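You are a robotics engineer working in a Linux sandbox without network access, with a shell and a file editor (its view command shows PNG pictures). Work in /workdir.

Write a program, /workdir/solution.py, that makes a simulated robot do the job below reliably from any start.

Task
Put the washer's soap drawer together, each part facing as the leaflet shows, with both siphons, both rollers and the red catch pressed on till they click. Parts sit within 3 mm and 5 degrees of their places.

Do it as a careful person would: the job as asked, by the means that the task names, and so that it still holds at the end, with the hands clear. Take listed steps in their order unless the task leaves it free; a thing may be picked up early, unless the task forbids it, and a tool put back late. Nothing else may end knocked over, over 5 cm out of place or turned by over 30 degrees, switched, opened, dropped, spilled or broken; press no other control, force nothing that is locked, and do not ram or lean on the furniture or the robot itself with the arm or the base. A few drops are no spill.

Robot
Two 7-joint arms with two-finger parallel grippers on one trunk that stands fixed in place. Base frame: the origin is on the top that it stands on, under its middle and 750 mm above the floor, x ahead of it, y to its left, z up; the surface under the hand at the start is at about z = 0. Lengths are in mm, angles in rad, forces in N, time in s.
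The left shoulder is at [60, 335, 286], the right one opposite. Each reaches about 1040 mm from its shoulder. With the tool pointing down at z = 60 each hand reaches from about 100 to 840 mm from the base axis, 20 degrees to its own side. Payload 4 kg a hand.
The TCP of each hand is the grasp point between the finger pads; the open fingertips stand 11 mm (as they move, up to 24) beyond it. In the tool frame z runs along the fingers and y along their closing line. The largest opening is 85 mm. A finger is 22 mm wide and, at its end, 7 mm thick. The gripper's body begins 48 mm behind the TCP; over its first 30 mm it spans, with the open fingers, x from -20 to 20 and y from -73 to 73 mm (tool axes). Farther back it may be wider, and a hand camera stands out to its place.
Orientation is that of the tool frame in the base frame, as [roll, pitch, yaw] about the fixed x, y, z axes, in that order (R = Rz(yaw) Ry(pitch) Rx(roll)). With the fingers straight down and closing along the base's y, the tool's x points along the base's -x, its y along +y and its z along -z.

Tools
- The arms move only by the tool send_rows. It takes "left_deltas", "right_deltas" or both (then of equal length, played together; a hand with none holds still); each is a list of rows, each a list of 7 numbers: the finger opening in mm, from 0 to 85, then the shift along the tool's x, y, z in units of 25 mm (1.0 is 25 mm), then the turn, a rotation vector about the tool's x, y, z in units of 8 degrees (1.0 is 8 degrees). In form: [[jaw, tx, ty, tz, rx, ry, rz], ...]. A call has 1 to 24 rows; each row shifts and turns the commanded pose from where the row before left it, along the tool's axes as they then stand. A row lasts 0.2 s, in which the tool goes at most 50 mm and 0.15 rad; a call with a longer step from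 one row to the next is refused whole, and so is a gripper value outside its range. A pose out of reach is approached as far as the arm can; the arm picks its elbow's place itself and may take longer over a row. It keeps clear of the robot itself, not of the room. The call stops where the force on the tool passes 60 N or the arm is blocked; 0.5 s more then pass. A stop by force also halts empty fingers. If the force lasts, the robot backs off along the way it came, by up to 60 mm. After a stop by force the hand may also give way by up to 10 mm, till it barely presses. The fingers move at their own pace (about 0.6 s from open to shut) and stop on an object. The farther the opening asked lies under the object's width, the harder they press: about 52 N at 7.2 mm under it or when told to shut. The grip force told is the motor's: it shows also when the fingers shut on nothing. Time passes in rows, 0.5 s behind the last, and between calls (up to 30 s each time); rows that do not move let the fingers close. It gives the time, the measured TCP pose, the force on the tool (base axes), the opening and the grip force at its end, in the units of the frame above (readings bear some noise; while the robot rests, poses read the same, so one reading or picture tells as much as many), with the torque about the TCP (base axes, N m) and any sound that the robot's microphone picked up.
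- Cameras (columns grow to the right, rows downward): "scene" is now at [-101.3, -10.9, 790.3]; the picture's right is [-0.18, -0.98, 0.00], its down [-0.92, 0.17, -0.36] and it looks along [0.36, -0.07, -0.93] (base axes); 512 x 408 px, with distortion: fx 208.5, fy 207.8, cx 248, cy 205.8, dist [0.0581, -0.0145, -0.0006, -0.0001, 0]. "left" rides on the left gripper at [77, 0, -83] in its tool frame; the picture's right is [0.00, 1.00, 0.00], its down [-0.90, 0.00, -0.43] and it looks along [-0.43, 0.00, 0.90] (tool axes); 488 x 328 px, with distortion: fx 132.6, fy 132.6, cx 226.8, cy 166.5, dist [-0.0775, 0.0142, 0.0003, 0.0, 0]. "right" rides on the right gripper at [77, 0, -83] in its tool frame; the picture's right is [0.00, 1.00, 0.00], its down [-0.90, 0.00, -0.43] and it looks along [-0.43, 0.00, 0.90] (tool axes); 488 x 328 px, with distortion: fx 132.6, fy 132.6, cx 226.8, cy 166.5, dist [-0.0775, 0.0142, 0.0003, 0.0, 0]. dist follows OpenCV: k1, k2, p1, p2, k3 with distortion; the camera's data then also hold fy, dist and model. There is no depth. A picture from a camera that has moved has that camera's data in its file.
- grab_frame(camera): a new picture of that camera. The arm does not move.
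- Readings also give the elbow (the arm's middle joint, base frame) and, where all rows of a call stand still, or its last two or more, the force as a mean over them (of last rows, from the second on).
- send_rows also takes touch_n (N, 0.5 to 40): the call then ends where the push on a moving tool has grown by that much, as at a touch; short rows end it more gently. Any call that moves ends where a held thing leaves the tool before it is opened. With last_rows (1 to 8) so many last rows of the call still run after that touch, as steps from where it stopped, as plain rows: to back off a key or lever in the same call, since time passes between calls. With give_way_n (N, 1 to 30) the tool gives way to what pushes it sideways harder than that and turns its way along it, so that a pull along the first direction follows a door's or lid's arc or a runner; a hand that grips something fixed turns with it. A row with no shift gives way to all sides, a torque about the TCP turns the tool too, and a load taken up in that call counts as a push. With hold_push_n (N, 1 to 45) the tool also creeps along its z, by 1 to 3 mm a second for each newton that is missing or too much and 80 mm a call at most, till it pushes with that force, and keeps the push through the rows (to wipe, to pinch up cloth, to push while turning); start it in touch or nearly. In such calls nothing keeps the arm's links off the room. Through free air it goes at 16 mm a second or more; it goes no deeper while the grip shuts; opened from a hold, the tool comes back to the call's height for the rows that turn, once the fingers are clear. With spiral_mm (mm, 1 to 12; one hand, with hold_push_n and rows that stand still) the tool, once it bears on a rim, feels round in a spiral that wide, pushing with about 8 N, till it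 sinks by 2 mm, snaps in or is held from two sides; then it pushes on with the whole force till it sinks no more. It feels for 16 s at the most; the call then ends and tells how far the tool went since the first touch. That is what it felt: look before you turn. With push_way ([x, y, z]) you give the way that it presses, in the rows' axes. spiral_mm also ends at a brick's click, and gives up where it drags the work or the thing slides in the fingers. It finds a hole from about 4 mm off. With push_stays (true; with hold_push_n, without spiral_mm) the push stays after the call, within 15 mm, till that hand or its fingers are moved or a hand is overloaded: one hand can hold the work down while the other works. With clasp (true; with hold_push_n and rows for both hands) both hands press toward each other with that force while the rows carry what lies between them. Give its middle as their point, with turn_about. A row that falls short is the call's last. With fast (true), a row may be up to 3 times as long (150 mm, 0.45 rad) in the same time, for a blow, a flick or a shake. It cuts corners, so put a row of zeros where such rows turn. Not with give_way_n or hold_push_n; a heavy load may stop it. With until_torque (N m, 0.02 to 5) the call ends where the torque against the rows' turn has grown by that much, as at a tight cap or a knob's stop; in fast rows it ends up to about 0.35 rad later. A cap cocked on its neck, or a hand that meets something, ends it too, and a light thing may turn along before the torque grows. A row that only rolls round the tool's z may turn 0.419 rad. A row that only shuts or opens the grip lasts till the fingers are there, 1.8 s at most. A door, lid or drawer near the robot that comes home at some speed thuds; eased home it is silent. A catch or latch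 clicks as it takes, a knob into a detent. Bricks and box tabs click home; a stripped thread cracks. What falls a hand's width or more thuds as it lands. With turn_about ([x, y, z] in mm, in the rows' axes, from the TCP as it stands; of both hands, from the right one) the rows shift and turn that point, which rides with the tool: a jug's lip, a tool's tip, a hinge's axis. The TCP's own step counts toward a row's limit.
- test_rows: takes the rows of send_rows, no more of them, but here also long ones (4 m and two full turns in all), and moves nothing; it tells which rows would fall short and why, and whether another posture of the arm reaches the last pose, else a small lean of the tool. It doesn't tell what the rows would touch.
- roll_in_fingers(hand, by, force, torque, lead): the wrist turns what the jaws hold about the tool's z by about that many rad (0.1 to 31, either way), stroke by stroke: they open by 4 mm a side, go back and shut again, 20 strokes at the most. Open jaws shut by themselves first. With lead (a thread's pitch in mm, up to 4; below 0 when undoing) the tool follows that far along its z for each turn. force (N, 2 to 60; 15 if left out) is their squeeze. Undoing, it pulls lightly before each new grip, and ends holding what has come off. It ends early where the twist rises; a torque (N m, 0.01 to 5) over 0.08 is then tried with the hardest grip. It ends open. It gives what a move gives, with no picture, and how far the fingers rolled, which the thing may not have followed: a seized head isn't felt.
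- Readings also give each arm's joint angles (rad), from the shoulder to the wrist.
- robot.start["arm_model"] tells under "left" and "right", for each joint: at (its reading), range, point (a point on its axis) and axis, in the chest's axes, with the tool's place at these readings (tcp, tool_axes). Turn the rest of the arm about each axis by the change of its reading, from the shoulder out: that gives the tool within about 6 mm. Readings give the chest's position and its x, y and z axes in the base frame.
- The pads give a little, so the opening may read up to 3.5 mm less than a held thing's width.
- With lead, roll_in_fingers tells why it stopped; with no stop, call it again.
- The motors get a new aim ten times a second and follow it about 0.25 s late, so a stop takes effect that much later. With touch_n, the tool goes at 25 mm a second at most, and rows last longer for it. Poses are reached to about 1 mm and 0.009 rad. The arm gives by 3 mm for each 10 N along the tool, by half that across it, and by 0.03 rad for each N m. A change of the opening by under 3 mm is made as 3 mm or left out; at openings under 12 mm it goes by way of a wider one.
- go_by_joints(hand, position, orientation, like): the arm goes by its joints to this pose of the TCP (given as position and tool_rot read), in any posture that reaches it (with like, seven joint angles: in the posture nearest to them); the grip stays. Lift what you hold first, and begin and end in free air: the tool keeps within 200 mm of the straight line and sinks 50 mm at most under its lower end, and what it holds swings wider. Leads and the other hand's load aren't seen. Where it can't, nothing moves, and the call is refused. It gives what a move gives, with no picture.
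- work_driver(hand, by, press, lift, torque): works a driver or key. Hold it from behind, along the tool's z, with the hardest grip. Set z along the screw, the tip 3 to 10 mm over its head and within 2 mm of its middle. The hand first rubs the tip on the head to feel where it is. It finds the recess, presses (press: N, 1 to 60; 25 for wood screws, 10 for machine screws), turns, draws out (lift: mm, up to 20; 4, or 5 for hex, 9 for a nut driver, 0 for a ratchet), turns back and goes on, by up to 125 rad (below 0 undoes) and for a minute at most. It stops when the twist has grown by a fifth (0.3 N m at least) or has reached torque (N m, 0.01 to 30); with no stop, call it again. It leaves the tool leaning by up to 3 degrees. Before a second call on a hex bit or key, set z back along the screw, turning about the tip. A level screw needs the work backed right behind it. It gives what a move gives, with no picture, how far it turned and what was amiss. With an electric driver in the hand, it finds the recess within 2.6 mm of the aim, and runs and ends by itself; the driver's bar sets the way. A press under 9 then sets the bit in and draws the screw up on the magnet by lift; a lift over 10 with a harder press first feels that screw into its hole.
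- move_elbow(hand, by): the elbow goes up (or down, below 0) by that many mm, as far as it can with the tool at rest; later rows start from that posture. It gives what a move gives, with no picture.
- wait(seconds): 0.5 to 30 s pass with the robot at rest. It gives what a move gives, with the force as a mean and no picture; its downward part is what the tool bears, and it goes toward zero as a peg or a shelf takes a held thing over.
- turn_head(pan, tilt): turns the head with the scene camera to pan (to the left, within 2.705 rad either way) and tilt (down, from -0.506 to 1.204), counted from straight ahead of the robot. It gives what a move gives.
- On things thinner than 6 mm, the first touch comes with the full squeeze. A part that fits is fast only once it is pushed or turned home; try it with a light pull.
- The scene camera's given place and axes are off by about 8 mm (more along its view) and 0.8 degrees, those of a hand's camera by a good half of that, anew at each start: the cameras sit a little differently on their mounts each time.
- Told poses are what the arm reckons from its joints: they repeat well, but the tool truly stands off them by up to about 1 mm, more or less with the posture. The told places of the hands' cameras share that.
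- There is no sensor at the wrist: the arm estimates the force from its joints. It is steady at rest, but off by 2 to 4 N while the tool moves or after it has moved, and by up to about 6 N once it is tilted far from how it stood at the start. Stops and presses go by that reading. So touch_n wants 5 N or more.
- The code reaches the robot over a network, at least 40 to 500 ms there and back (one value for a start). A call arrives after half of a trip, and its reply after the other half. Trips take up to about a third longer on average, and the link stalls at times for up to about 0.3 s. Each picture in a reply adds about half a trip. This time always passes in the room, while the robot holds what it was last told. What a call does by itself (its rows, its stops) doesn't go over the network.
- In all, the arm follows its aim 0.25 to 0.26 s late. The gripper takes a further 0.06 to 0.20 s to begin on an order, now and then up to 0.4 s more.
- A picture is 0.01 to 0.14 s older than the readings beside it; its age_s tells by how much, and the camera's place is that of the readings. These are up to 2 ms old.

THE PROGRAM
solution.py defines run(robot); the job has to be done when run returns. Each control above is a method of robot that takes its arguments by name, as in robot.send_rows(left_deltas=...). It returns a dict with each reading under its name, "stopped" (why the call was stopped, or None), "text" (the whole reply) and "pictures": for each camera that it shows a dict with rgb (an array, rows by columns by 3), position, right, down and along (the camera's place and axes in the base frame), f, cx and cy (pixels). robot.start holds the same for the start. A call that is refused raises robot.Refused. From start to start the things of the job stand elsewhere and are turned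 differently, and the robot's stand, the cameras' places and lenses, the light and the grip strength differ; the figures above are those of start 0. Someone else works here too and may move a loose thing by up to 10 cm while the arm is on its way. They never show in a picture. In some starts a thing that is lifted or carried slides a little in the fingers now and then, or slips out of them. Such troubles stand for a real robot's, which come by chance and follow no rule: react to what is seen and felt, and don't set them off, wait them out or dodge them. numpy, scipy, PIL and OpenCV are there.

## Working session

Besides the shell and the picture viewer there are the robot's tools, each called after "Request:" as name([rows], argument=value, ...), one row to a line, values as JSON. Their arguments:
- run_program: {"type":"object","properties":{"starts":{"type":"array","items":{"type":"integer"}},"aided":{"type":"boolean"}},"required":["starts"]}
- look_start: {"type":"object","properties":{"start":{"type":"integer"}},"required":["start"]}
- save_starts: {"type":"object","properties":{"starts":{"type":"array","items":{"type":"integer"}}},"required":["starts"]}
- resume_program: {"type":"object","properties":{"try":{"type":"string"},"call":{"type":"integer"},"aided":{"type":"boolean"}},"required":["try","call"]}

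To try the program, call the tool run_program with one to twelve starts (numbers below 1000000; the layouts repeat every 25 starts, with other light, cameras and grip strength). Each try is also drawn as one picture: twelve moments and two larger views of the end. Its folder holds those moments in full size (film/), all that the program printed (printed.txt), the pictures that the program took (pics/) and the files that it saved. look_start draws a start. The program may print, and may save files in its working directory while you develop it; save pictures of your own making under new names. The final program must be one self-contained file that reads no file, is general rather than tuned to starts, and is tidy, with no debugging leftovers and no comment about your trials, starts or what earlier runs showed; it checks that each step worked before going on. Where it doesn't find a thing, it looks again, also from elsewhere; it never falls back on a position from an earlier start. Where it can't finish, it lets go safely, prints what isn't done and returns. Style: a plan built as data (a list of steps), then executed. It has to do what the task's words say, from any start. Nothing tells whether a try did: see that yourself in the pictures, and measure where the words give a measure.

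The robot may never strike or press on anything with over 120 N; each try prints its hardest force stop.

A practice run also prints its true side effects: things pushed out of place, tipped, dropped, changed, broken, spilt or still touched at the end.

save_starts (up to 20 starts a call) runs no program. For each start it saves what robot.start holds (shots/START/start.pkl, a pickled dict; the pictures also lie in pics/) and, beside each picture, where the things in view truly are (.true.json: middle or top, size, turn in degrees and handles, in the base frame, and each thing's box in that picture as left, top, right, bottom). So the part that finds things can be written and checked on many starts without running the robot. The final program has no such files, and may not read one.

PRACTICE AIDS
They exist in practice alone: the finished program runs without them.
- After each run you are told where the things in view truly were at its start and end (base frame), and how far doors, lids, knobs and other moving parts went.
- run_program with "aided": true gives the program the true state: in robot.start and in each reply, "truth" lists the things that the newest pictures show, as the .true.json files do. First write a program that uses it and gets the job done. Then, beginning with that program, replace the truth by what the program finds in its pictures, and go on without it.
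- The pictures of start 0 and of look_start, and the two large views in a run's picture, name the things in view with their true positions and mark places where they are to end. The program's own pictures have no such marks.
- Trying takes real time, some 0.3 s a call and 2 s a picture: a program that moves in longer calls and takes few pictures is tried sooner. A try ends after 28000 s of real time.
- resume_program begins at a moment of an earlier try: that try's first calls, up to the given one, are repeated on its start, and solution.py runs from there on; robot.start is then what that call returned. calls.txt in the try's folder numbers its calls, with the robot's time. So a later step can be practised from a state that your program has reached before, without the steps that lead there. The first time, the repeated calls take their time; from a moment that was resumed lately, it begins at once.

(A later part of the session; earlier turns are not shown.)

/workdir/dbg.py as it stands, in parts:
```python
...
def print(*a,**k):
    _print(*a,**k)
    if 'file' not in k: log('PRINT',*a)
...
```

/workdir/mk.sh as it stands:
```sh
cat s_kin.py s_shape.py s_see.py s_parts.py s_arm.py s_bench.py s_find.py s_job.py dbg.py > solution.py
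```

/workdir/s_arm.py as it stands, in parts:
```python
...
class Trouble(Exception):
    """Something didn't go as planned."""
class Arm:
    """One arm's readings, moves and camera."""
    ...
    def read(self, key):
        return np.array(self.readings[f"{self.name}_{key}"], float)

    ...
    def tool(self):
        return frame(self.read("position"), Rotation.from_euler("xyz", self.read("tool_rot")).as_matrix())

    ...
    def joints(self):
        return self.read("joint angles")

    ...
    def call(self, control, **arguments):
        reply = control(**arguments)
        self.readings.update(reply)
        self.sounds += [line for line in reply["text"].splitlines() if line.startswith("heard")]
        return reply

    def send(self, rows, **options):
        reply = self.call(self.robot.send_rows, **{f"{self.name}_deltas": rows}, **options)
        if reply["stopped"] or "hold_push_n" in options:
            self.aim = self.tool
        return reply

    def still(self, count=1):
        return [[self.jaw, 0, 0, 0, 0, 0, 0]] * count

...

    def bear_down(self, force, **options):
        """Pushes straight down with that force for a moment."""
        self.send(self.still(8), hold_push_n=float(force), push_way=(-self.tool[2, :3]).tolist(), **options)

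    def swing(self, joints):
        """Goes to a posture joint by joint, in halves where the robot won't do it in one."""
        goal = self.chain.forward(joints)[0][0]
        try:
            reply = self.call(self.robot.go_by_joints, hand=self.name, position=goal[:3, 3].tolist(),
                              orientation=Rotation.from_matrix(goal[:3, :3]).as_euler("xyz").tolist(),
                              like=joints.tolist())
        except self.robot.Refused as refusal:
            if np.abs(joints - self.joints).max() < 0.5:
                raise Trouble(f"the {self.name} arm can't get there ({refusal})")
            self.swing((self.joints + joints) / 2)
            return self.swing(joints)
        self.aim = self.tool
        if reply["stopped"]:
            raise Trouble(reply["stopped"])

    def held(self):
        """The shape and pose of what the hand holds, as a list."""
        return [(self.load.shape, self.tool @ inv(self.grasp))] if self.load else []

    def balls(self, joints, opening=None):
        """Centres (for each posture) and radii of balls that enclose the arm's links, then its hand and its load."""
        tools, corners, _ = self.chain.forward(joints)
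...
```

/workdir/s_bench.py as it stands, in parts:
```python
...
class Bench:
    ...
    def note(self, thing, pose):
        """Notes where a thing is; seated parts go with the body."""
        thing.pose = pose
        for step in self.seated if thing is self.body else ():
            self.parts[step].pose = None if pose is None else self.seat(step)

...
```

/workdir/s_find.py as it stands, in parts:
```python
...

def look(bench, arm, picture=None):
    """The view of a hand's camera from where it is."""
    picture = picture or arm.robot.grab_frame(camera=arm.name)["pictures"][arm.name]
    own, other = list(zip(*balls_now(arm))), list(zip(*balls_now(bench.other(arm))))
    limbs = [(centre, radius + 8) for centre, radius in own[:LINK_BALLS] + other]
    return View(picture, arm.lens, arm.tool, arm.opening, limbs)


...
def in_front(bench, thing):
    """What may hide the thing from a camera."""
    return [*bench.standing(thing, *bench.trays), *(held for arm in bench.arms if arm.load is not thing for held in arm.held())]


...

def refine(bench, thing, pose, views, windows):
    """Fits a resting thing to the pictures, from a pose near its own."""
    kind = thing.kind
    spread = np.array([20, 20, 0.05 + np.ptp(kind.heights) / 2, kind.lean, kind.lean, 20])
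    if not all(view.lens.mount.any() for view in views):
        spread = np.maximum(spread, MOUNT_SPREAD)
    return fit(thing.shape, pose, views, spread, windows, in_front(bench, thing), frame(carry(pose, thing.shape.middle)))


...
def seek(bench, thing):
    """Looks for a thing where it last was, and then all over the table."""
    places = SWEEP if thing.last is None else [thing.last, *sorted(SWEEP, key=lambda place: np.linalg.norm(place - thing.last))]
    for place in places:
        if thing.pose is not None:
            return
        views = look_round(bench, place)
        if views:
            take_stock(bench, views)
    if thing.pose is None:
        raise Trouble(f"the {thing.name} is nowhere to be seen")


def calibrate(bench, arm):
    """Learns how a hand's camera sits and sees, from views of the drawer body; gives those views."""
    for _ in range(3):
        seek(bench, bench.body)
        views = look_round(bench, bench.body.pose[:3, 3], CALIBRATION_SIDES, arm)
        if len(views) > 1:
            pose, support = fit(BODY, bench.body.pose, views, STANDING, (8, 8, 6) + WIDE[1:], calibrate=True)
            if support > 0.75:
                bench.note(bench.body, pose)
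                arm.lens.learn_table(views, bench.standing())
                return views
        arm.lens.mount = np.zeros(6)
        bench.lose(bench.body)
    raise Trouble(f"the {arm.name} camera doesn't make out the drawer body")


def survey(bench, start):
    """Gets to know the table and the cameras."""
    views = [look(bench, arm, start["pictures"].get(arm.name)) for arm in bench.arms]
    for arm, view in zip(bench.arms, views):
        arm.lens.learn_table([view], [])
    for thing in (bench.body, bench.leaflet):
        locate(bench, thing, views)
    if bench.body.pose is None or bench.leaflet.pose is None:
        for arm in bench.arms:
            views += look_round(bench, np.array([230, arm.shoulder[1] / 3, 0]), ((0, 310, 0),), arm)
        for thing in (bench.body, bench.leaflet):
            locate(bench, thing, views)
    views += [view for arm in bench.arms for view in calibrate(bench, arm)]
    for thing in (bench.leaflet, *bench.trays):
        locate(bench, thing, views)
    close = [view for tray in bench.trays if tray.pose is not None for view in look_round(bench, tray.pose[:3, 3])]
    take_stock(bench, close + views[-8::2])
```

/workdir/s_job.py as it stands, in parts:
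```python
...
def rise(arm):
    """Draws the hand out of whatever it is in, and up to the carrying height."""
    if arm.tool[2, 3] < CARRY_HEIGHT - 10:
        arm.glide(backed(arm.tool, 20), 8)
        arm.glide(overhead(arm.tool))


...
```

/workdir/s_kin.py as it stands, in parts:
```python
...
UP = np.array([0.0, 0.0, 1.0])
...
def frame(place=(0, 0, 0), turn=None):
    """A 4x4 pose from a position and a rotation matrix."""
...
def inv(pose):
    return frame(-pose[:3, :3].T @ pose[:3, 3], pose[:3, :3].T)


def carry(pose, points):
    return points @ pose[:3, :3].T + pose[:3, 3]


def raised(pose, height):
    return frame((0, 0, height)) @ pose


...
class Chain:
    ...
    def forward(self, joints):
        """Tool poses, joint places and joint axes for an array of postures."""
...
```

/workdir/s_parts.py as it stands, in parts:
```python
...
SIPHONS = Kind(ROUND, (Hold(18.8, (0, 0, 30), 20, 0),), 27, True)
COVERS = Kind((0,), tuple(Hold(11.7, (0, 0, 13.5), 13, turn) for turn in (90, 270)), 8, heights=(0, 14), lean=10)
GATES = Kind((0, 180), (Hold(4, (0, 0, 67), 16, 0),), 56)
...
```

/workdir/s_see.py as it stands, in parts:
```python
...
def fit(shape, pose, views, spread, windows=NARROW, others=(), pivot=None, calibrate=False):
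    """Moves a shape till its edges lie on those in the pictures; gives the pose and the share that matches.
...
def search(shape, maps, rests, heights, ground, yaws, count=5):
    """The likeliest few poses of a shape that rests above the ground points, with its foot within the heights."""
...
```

```bash
cd /workdir && python - <<'E'
s=open('s_arm.py').read()
a=s.index('    def bear_down('); b=s.index('    def held(self)')
s=s[:a]+'''    def bear_down(self, force, **options):
        """Pushes straight down with that force for a moment, and then relaxes where it has got to."""
        self.send(self.still(8), hold_push_n=float(force), push_way=(-self.tool[2, :3]).tolist(), **options)
        with contextlib.suppress(self.robot.Refused):
            self.go(self.tool, self.joints)

    def go(self, goal, joints):
        reply = self.call(self.robot.go_by_joints, hand=self.name, position=goal[:3, 3].tolist(),
                          orientation=Rotation.from_matrix(goal[:3, :3]).as_euler("xyz").tolist(), like=joints.tolist())
        self.aim = self.tool
        return reply

    def swing(self, joints):
        """Goes to a posture joint by joint, in halves where the robot won't do it in one."""
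        try:
            reply = self.go(self.chain.forward(joints)[0][0], joints)
        except self.robot.Refused as refusal:
            if np.abs(joints - self.joints).max() < 0.5:
                raise Trouble(f"the {self.name} arm can't get there ({refusal})") from None
            self.swing((self.joints + joints) / 2)
            self.swing(joints)
        else:
            if reply["stopped"]:
                raise Trouble(reply["stopped"])

'''+s[b:]
open('s_arm.py','w').write(s)
s=open('s_find.py').read()
s=s.replace('''def refine(bench''','''def levelled(thing, pose):
    """The nearest pose in which the thing can rest."""
    kind, middle = thing.kind, frame(carry(pose, thing.shape.middle))
    if kind.lean < 1:
        up = max((pose[:3, :3] @ rest[2, :3] for rest in kind.rests), key=lambda up: up[2])
        pose = middle @ frame(turn=Rotation.align_vectors(UP, up)[0].as_matrix()) @ inv(middle) @ pose
    foot = carry(pose, thing.shape.points)[:, 2].min()
    return raised(pose, np.clip(foot, *kind.heights) - foot)


def refine(bench''')
s=s.replace('''    return fit(thing.shape, pose, views, spread, windows, in_front(bench, thing), frame(carry(pose, thing.shape.middle)))
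''','''    middle = frame(carry(pose, thing.shape.middle))
    pose, support = fit(thing.shape, pose, views, spread, windows, in_front(bench, thing), middle)
    return levelled(thing, pose), support
''')
s=s.replace('''        raise Trouble(f"the {thing.name} is nowhere to be seen")''','''        raise Missing(f"the {thing.name} is nowhere to be seen")''')
s=s.replace('''def look(bench, arm, picture=None):''','''class Missing(Exception):
    """A thing can't be found anywhere on the table."""


def look(bench, arm, picture=None):''')
s=s.replace("bench.note(bench.body, pose)\n                arm.lens","bench.note(bench.body, levelled(bench.body, pose))\n                arm.lens")
open('s_find.py','w').write(s)
s=open('s_job.py').read()
s=s.replace('''            for arm in bench.arms:
                rise(arm)
    for arm''','''            for arm in bench.arms:
                rise(arm)
            if step in bench.seated:
                return True
    for arm''')
open('s_job.py','w').write(s)
s=open('s_parts.py').read()
s=s.replace("heights=(0, 14), lean=10","heights=(0, 12), lean=10")
open('s_parts.py','w').write(s)
E
sh mk.sh
```

```text
(no output)
```

Request:
run_program(starts=[0,2,13,21], aided=true)

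```text
start 0: the program ran to its end; ended at 595 s after 270 calls; force stops 0; side effects: none; picture: runs/018_start0/film.png
truly, at the start (base frame, mm): soap drawer body middle [260.0, -134.0, 30.0], turned -107.0 degrees; softener cover middle [344.0, 235.0, 22.0], turned 180.0 degrees; bleach cover middle [193.0, 165.0, 19.0], turned -103.0 degrees; wide gate middle [420.0, 186.0, 42.0], turned -100.0 degrees; narrow gate middle [436.0, 276.0, 42.0], turned -100.0 degrees; drawer front panel middle [316.0, -466.0, 41.0], turned -11.0 degrees; softener siphon middle [235.0, 221.0, 24.0], turned -100.0 degrees; bleach siphon middle [251.0, 309.0, 24.0], turned -100.0 degrees; glide roller middle [284.0, -388.0, 11.0], turned -5.0 degrees; glide roller middle [329.0, -376.0, 11.0], turned -101.0 degrees; release catch middle [405.0, -391.0, 19.0], turned -101.0 degrees; soap drawer leaflet middle [585.0, -100.0, 133.0], turned -90.0 degrees; soap drawer trim tray middle [323.0, -431.0, 6.0], turned -101.0 degrees; soap drawer insert tray middle [332.0, 249.0, 10.0], turned -100.0 degrees
truly, at the end (base frame, mm): soap drawer body middle [261.0, -129.0, 30.0], turned -107.0 degrees; softener cover middle [306.0, -151.0, 62.0], turned -107.0 degrees; bleach cover middle [204.0, -119.0, 62.0], turned -107.0 degrees; wide gate middle [303.0, -85.0, 42.0], turned -107.0 degrees; narrow gate middle [220.0, -180.0, 42.0], turned -107.0 degrees; drawer front panel middle [130.0, -89.0, 38.0], turned -107.0 degrees; softener siphon middle [307.0, -151.0, 28.0], turned -5.0 degrees; glide roller middle [399.0, -101.0, 53.0], turned 156.0 degrees; glide roller middle [358.0, -231.0, 53.0], turned -109.0 degrees; release catch middle [367.0, -162.0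, 61.0], turned -108.0 degrees; soap drawer insert tray middle [329.0, 252.0, 10.0], turned -102.0 degrees; soap drawer trim tray middle [323.0, -431.0, 6.0], turned -101.0 degrees
truly, parts that move: spray bottle trigger turns from 0 (shut) to 20 (open) degrees: -0 at the start, -0 to -0 on the way, -0 at the end
done
TRUTH OK []
sim 594s real 997s

start 2: the program ran to its end; ended at 933 s after 336 calls; force stops 0; side effects: none; picture: runs/018_start2/film.png
truly, at the start (base frame, mm): soap drawer body middle [294.0, -194.0, 30.0], turned -169.0 degrees; softener cover middle [306.0, 140.0, 22.0], turned 89.0 degrees; bleach cover middle [431.0, 165.0, 18.0], turned -171.0 degrees; wide gate middle [403.0, 57.0, 42.0], turned -82.0 degrees; narrow gate middle [390.0, 148.0, 42.0], turned -82.0 degrees; drawer front panel middle [328.0, -555.0, 41.0], turned -5.0 degrees; softener siphon middle [217.0, 32.0, 24.0], turned -82.0 degrees; bleach siphon middle [204.0, 121.0, 24.0], turned -82.0 degrees; glide roller middle [256.0, -458.0, 11.0], turned -95.0 degrees; glide roller middle [331.0, -464.0, 11.0], turned -95.0 degrees; release catch middle [407.0, -470.0, 19.0], turned -95.0 degrees; soap drawer leaflet middle [585.0, -200.0, 133.0], turned -90.0 degrees; soap drawer trim tray middle [331.0, -519.0, 6.0], turned -95.0 degrees; soap drawer insert tray middle [300.0, 90.0, 10.0], turned -82.0 degrees
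truly, at the end (base frame, mm): soap drawer body middle [292.0, -196.0, 30.0], turned -169.0 degrees; softener cover middle [296.0, -246.0, 62.0], turned -169.0 degrees; bleach cover middle [431.0, 165.0, 18.0], turned -171.0 degrees; wide gate middle [351.0, -211.0, 42.0], turned 11.0 degrees; narrow gate middle [227.0, -185.0, 42.0], turned -169.0 degrees; drawer front panel middle [266.0, -62.0, 38.0], turned -169.0 degrees; softener siphon middle [295.0, -247.0, 28.0], turned -7.0 degrees; bleach siphon middle [274.0, -140.0, 28.0], turned -98.0 degrees; glide roller middle [249.0, -330.0, 53.0], turned -140.0 degrees; glide roller middle [331.0, -464.0, 11.0], turned -95.0 degrees; release catch middle [314.0, -304.0, 61.0], turned -169.0 degrees; soap drawer insert tray middle [300.0, 90.0, 10.0], turned -82.0 degrees; soap drawer leaflet middle [585.0, -200.0, 133.0], turned -90.0 degrees
truly, parts that move: spray bottle trigger turns from 0 (shut) to 20 (open) degrees: -0 at the start, -0 to -0 on the way, -0 at the end
bleach cover: the bleach cover has moved
bleach cover: the bleach cover has moved
bleach cover: the bleach cover has moved
bleach cover: the bleach cover has moved
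bleach cover: the bleach cover has moved
bleach cover: the bleach cover has moved
bleach cover: the bleach cover has moved
bleach cover: the bleach cover has moved
left roller: no hand can bring the left roller to its seat
left roller: no hand can bring the left roller to its seat
left roller: no hand can bring the left roller to its seat
left roller: no hand can bring the left roller to its seat
left roller: no hand can bring the left roller to its seat
left roller: no hand can bring the left roller to its seat
left roller: no hand can bring the left roller to its seat
left roller: no hand can bring the left roller to its seat
not done: bleach cover, left roller
TRUTH BAD ['bleach cover', 'left roller']
sim 932s real 1273s

start 13: the program ran to its end; ended at 585 s after 266 calls; force stops 0; side effects: none; picture: runs/018_start13/film.png
truly, at the start (base frame, mm): soap drawer body middle [326.0, -138.0, 30.0], turned -11.0 degrees; softener cover middle [109.0, 150.0, 21.0], turned 27.0 degrees; bleach cover middle [207.0, 62.0, 22.0], turned -44.0 degrees; wide gate middle [277.0, 130.0, 42.0], turned -44.0 degrees; narrow gate middle [212.0, 195.0, 42.0], turned -44.0 degrees; drawer front panel middle [662.0, -386.0, 41.0], turned 48.0 degrees; softener siphon middle [144.0, -3.0, 24.0], turned -44.0 degrees; glide roller middle [554.0, -421.0, 11.0], turned -86.0 degrees; glide roller middle [591.0, -329.0, 11.0], turned -42.0 degrees; release catch middle [643.0, -272.0, 19.0], turned -42.0 degrees; soap drawer leaflet middle [555.0, 60.0, 133.0], turned -45.0 degrees; soap drawer trim tray middle [635.0, -362.0, 6.0], turned -42.0 degrees
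truly, at the end (base frame, mm): soap drawer body middle [326.0, -136.0, 30.0], turned -11.0 degrees; softener cover middle [344.0, -88.0, 62.0], turned -11.0 degrees; bleach cover middle [322.0, -194.0, 62.0], turned -11.0 degrees; wide gate middle [278.0, -100.0, 42.0], turned -11.0 degrees; narrow gate middle [383.0, -172.0, 42.0], turned 169.0 degrees; drawer front panel middle [299.0, -271.0, 38.0], turned -11.0 degrees; softener siphon middle [343.0, -88.0, 28.0], turned 110.0 degrees; glide roller middle [417.0, -29.0, 53.0], turned -26.0 degrees; glide roller middle [284.0, -2.0, 54.0], turned -13.0 degrees; release catch middle [348.0, -28.0, 61.0], turned -11.0 degrees; blind slat middle [-50.0, 869.0, 315.0], turned to -5.0 degrees (shut -5.0, open 75.0); blind slat middle [-50.0, 869.0, 294.0], turned to -5.0 degrees (shut -5.0, open 75.0); blind slat middle [-50.0, 869.0, 273.0], turned to -5.0 degrees (shut -5.0, open 75.0); blind slat middle [-50.0, 869.0, 252.0], turned to -5.0 degrees (shut -5.0, open 75.0); blind slat middle [-50.0, 869.0, 231.0], turned to -5.0 degrees (shut -5.0, open 75.0); soap drawer trim tray middle [635.0, -362.0, 6.0], turned -42.0 degrees
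truly, parts that move: spray bottle trigger turns from 0 (shut) to 20 (open) degrees: -0 at the start, -0 to -0 on the way, -0 at the end; blind slat turns from -5 (shut) to 75 (open) degrees: -5 at the start, -5 to -5 on the way, -5 at the end; blind slat turns from -5 (shut) to 75 (open) degrees: -5 at the start, -5 to -5 on the way, -5 at the end; blind slat turns from -5 (shut) to 75 (open) degrees: -5 at the start, -5 to -5 on the way, -5 at the end; blind slat turns from -5 (shut) to 75 (open) degrees: -5 at the start, -5 to -5 on the way, -5 at the end; blind slat turns from -5 (shut) to 75 (open) degrees: -5 at the start, -5 to -5 on the way, -5 at the end
done
TRUTH OK []
sim 585s real 971s

start 21: the program ran to its end; ended at 567 s after 257 calls; force stops 0; side effects: sd front is still touched; picture: runs/018_start21/film.png
truly, at the start (base frame, mm): soap drawer body middle [362.0, 218.0, 30.0], turned 78.0 degrees; softener cover middle [338.0, 560.0, 19.0], turned -100.0 degrees; bleach cover middle [382.0, 423.0, 22.0], turned 26.0 degrees; wide gate middle [460.0, 403.0, 42.0], turned -90.0 degrees; narrow gate middle [460.0, 495.0, 42.0], turned -90.0 degrees; drawer front panel middle [368.0, -196.0, 41.0], turned -12.0 degrees; softener siphon middle [272.0, 405.0, 24.0], turned -90.0 degrees; bleach siphon middle [272.0, 495.0, 24.0], turned -90.0 degrees; glide roller middle [287.0, -113.0, 11.0], turned 65.0 degrees; glide roller middle [382.0, -107.0, 11.0], turned -102.0 degrees; release catch middle [457.0, -123.0, 19.0], turned -102.0 degrees; soap drawer leaflet middle [635.0, 150.0, 133.0], turned -90.0 degrees; soap drawer insert tray middle [362.0, 450.0, 10.0], turned -90.0 degrees; soap drawer trim tray middle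 [375.0, -162.0, 6.0], turned -102.0 degrees
truly, at the end (base frame, mm): soap drawer body middle [365.0, 221.0, 30.0], turned 78.0 degrees; softener cover middle [320.0, 238.0, 61.0], turned 78.0 degrees; bleach cover middle [424.0, 215.0, 62.0], turned 78.0 degrees; wide gate middle [328.0, 172.0, 42.0], turned 78.0 degrees; drawer front panel middle [139.0, -245.0, 149.0], turned 103.0 degrees; glide roller middle [231.0, 181.0, 53.0], turned 129.0 degrees; release catch middle [258.0, 244.0, 61.0], turned 78.0 degrees; soap drawer trim tray middle [375.0, -162.0, 6.0], turned -102.0 degrees; spray bottle trigger middle [500.0, -499.0, 97.0], turned to -0.0 degrees (shut 0.0, open 20.0)
truly, parts that move: spray bottle trigger turns from 0 (shut) to 20 (open) degrees: -0 at the start, -0 to -0 on the way, -0 at the end
front panel: the left hand can't bring the front panel to its seat
front panel: the left hand can't bring the front panel to its seat
front panel: the left hand can't bring the front panel to its seat
front panel: the left hand can't bring the front panel to its seat
front panel: the left hand can't bring the front panel to its seat
front panel: the left hand can't bring the front panel to its seat
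front panel: the left hand can't bring the front panel to its seat
front panel: the left hand can't bring the front panel to its seat
^^^^^^
  File "solution.py", line 1312, in set_down
    bench.travel(arm, overhead(tool), [tool])
    ~~~~~~~~~~~~^^^^^^^^^^^^^^^^^^^^^^^^^^^^^
  File "solution.py", line 964, in travel
    arm.swing(joints)
    ~~~~~~~~~^^^^^^^^
  File "solution.py", line 795, in swing
    self.swing(joints)
    ~~~~~~~~~~^^^^^^^^
  File "solution.py", line 795, in swing
    self.swing(joints)
    ~~~~~~~~~~^^^^^^^^
  File "solution.py", line 795, in swing
    self.swing(joints)
    ~~~~~~~~~~^^^^^^^^
  File "solution.py", line 793, in swing
    raise Trouble(f"the {self.name} arm can't get there ({refusal})") from None
<run_path>.Trouble: the left arm can't get there (it found no way there; nothing moved)

TRUTH BAD ['softener cover', 'front panel']
sim 567s real 935s
```

```bash
cd /workdir && cat > sm.py <<'E'
"""sm.py RUN... : per insert one token line; plus all oddities"""
import sys,re,glob
for pat in sys.argv[1:]:
  for d in sorted(glob.glob(f'runs/{pat}*')):
    try: L=open(d+'/log.txt').read().split('\n')
    except FileNotFoundError: continue
    ins=[];odd=[];last=None
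    for l in L:
        if '>> insert' in l: ins.append(''.join(w[0] for w in l.split('insert ')[1].split()[:2])+':')
        if 'spiral' in l and ins:
            m=re.search(r'touch: \[(.*?)\]',l); ins[-1]+='S('+(m.group(1).replace(' ','') if m else '')+')'
        if '>> press' in l: ins[-1]+='P'
        if 'heard' in l and ins: ins[-1]+='*' if 'snap' in l else '!'
        if ('PRINT' in l and 'sim ' not in l and 'PRINT done' not in l) or '~~' in l or ' NO ' in l or ('<<<<' in l and ' c0]' not in l) or 'REFUSED' in l or ('stopped' in l and 'TOUCH' not in l) or ('heard' in l and 'snap' not in l):
            k=re.sub(r'[-\d. ]+',' ',l)
            if k not in [o[0] for o in odd]: odd.append([k,l,1])
            else: [o for o in odd if o[0]==k][0][2]+=1
    print(d[5:],' '.join(ins))
    for k,l,n in odd[:12]: print('    ',re.sub(r'\s+',' ',l)[:215],f'x{n}' if n>1 else '')
E
python sm.py 018; grep -h "^.*grasp " runs/018_start{0,13}/log.txt | cut -c1-130 | awk 'NR%2==0'
```

```text
018_start0 ss:* bs:* sc:S(1.5,-0.2,-7.4) bc: wg: ng: lr:S(2.2,1.9,0.1)* rr:* rc:* fp:
     [296 c95] r {'hold_push_n': 10.0, 'spiral_mm': 2.5} at [ 305.9 -154.7 82.9] F [ 0.7 -0.9 0.4] w 12.0 g 51.5 ['the right tool went since the first touch: [1.5, -0.2, -7.4]', 'stopped in row 8 (right hand): it sank an 
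     [594 c270] PRINT TRUTH OK [] 
018_start13 ss:* bs:* sc: bc: wg: ng:S(2.5,-2.0,-56.1) lr:*! rr:*! rc:* fp:
     [60 c18] locate leaflet NO v[7, 8, 9] sup 0.19 col 5.66 lin -0.04 shown 0.42 [ 530.6 138.1 0. -155.2 36. ] err [ -72.5 108.8 79. 0. 64.8 -110.2] tilt 0 
     [375 c152] confirm narrow gate ok v[41, 42] sup 0.68 col 0.85 lin 0.47 shown 1.00 [208. 196. 0. 134.6 0. ] err [-3.6 -2.1 -4.5 -0. 0. -1.4] tilt 0 <<<< x2
     [411 c167] r {'hold_push_n': 10.0, 'spiral_mm': 2.5} at [ 386.4 -173.1 83.3] F [-2.2 0.7 -0.4] w 4.1 g 42.8 ['the right tool went since the first touch: [2.5, -2.0, -56.1]', 'stopped in row 8 (right hand): it sank a 
     [465 c193] rJ at [282.4 -2.8 69.5] F [-1.5 -0.7 1.5] w 24.0 g 46.9 ['heard: pop'] x2
     [585 c266] PRINT TRUTH OK [] 
018_start2 ss:S(-1.4,0.4,-24.6)* bs:* sc:S(-1.4,4.3,-8.1) wg: ng: rr:* rc:* fp:
     [54 c16] locate tray ok v[6, 7, 8] sup 0.60 col 0.97 lin 0.59 shown 0.85 [295. 81. 0. -82.2 0. ] err [ 8.2 -6.2 0. -0. -0. -0.2] tilt 0 <<<< 
     [54 c16] locate tray NO v[6, 7, 8] sup 0.60 col -0.65 lin 0.63 shown 1.00 [ 287.9 -185.4 0. 10.3 0. ] err [271. -50.4 0. -0. 0. -87.7] tilt 0 <<<< 
     [54 c16] locate front panel ok v[6, 7, 8] sup 0.46 col 0.91 lin 0.42 shown 0.26 [ 231.1 -208.3 0.7 -79.5 0. ] err [-126.8 326.4 -3.3 -0. 0. -74.5] tilt 0 <<<< 
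     [54 c16] locate softener cover ok v[6, 7, 8] sup 0.56 col 0.89 lin 0.55 shown 0.95 [302.4 141.8 0.6 87.9 1.2] err [ 1.8 3.6 -11.4 -0.1 1.2 -1.1] tilt 0 <<<< 
     [54 c16] locate bleach cover NO v[6, 7, 8] sup 0.62 col 3.93 lin 2.86 shown 0.08 [300.1 135.7 3.3 88.9 1.6] err [ 133.9 8.5 -4.7 1.5 1. -100.1] tilt 19 <<<< x3
     [54 c16] locate wide gate ok v[6, 7, 8] sup 0.74 col 0.52 lin 0.30 shown 0.66 [396. 51.4 0. 96.6 0. ] err [ 4.5 -7.7 -4.5 -0. -0. -1.4] tilt 0 <<<< 
     [54 c16] locate release catch ok v[6, 7, 8] sup 0.74 col 0.76 lin 0.20 shown 0.29 [ 411.8 -451.2 2.8 -72.8 0. ] err [-19.1 -4.9 -1.2 0. 0. 22.2] tilt 0 <<<< 
     [54 c16] locate softener siphon ok v[6, 7, 8] sup 0.50 col 0.41 lin 0.15 shown 1.00 [217.3 40.8 0. 42.1 0. ] err [-8.7 1.5 -4. -0. 0. 0. ] tilt 0 <<<< 
     [54 c16] locate bleach siphon ok v[6, 7, 8] sup 0.64 col 0.68 lin 0.31 shown 0.63 [204.9 129.5 0.3 41.9 0. ] err [-8.3 2. -3.7 0. -0. -0. ] tilt 0 <<<< 
     [54 c16] locate left roller ok v[6, 7, 8] sup 0.48 col 0.61 lin 0.11 shown 1.00 [ 282.1 -163.7 4. 168. 0. ] err [-295.4 0.3 0. -0. -0. -0. ] tilt 0 <<<< 
     [54 c16] locate right roller NO v[6, 7, 8] sup 0.37 col 0.62 lin 0.14 shown 1.00 [ 291.7 -214.8 4. 171.4 0. ] err [-245.4 14.3 0. 0. -0. 0. ] tilt 0 <<<< 
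     [137 c35] locate leaflet NO v[14, 15, 16] sup 0.37 col 5.05 lin 0.23 shown 0.40 [ 350.8 128.7 0. -128.3 36. ] err [-328.7 -111.4 -80.9 0. 22.5 -38.3] tilt 0 
018_start21 ss:* bs:S(1.4,2.0,0.0)* sc:S(-1.1,1.3,-8.6) bc: wg: ng: lr:* rr:* rc:* fp: fp: fp: fp: fp: fp: fp: fp:
     [297 c99] l {'hold_push_n': 10.0, 'spiral_mm': 2.5} at [316.9 236.4 82.6] F [-1.2 0. -0.3] w 11.9 g 40.9 ['the left tool went since the first touch: [-1.1, 1.3, -8.6]', 'stopped in row 8 (left hand): it sank and bea 
     [556 c247] PRINT front panel: the left hand can't bring the front panel to its seat x8
     [557 c249] REFUSED Refused('it found no way there; nothing moved') x4
      ~~~~^^^^^^^ 
      ~~~~~~~~~^^^^^^^^^^^^^ 
      ~~~~~~~~^^^^^^^^^^^^^^^^^^^^^^^^^^^^^^^^^^^^^^^^^^^ 
      ~~~~~~~~~~~~^^^^^^^^^^^^^^^^^^^^^^^^^^^^^ x2
      ~~~~~~~~~^^^^^^^^ x2
      ~~~~~~~~~~^^^^^^^^ x6
     [567 c255] PRINT ^^^^^^ 
     [567 c257] PRINT TRUTH BAD ['softener cover', 'front panel'] 
[200 c45] grasp softener siphon v20 sup 0.81 [-0.2 -0.  -1.3] -0.3 true [-0.1  0.5  0.1] tilt 0
[247 c67] grasp bleach siphon v25 sup 0.62 [-0.2 -0.  -1.4] 0.5 true [-0.4  0.4 -1.2] tilt 0
[290 c92] grasp softener cover v30 sup 0.77 [ 0.7 -0.   0.5] -0.5 true [-0.5 -0.   0.1] tilt 1
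[331 c115] grasp bleach cover v35 sup 0.74 [ 0.1 -0.  -1.6] -1.5 true [ 0.8 -0.1  0. ] tilt 0
[359 c136] grasp wide gate v40 sup 0.57 [-0.1 -0.   1. ] -0.5 true [ 1.1  0.5 -1.4] tilt 0
[394 c161] grasp narrow gate v45 sup 0.59 [-0.  -0.   0.4] -0.1 true [ 1.   0.5 -1.2] tilt 0
[442 c183] grasp left roller v50 sup 0.84 [0.  0.  1.3] 0.1 true [ 0.5  0.4 -0. ] tilt 0
[501 c209] grasp right roller v55 sup 0.87 [-0.2  0.  -0.1] -0.6 true [ 1.4  0.2 -0.4] tilt 0
[537 c234] grasp release catch v60 sup 0.79 [-0.1 -0.  -1.3] 1.1 true [ 1.6  0.4 -0.8] tilt 0
[582 c259] grasp front panel v65 sup 0.72 [-0.4 -0.   0.8] -0.6 true [-0.3  0.3 -0.1] tilt 1
[189 c44] grasp softener siphon v20 sup 0.96 [-0.   0.  -1.3] -0.4 true [ 0.8  0.6 -0.5] tilt 0
[238 c69] grasp bleach siphon v25 sup 0.86 [-0.2 -0.  -1.3] 0.5 true [-0.7  0.1 -0.7] tilt 0
[284 c96] grasp softener cover v30 sup 0.77 [-0.1  0.   1. ] -0.6 true [-1.1 -0.5 -0.1] tilt 0
[318 c116] grasp bleach cover v35 sup 0.85 [ 0.2  0.  -1.3] 0.8 true [-0.3 -0.  -0.1] tilt 0
[347 c139] grasp wide gate v40 sup 0.40 [-0.   0.  -0.1] 0.0 true [-0.5 -0.4 -0.8] tilt 0
[401 c164] grasp narrow gate v45 sup 0.86 [-0.   0.   0.5] -0.2 true [ 4.  -0.4 -3.9] tilt 0
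[456 c186] grasp left roller v50 sup 0.98 [-0. -0.  0.] -0.7 true [ 1.6 -0.5 -0.8] tilt 0
[498 c211] grasp right roller v55 sup 0.91 [-0.2 -0.  -0.3] -0.3 true [ 1.2 -0.1 -0.9] tilt 0
[532 c233] grasp release catch v60 sup 0.84 [ 0.2 -0.   0.2] -0.5 true [ 0.9  0.2 -0.7] tilt 0
[576 c258] grasp front panel v65 sup 0.78 [-0.2 -0.   0.6] 0.4 true [-1.1  0.9  0.7] tilt 0
```

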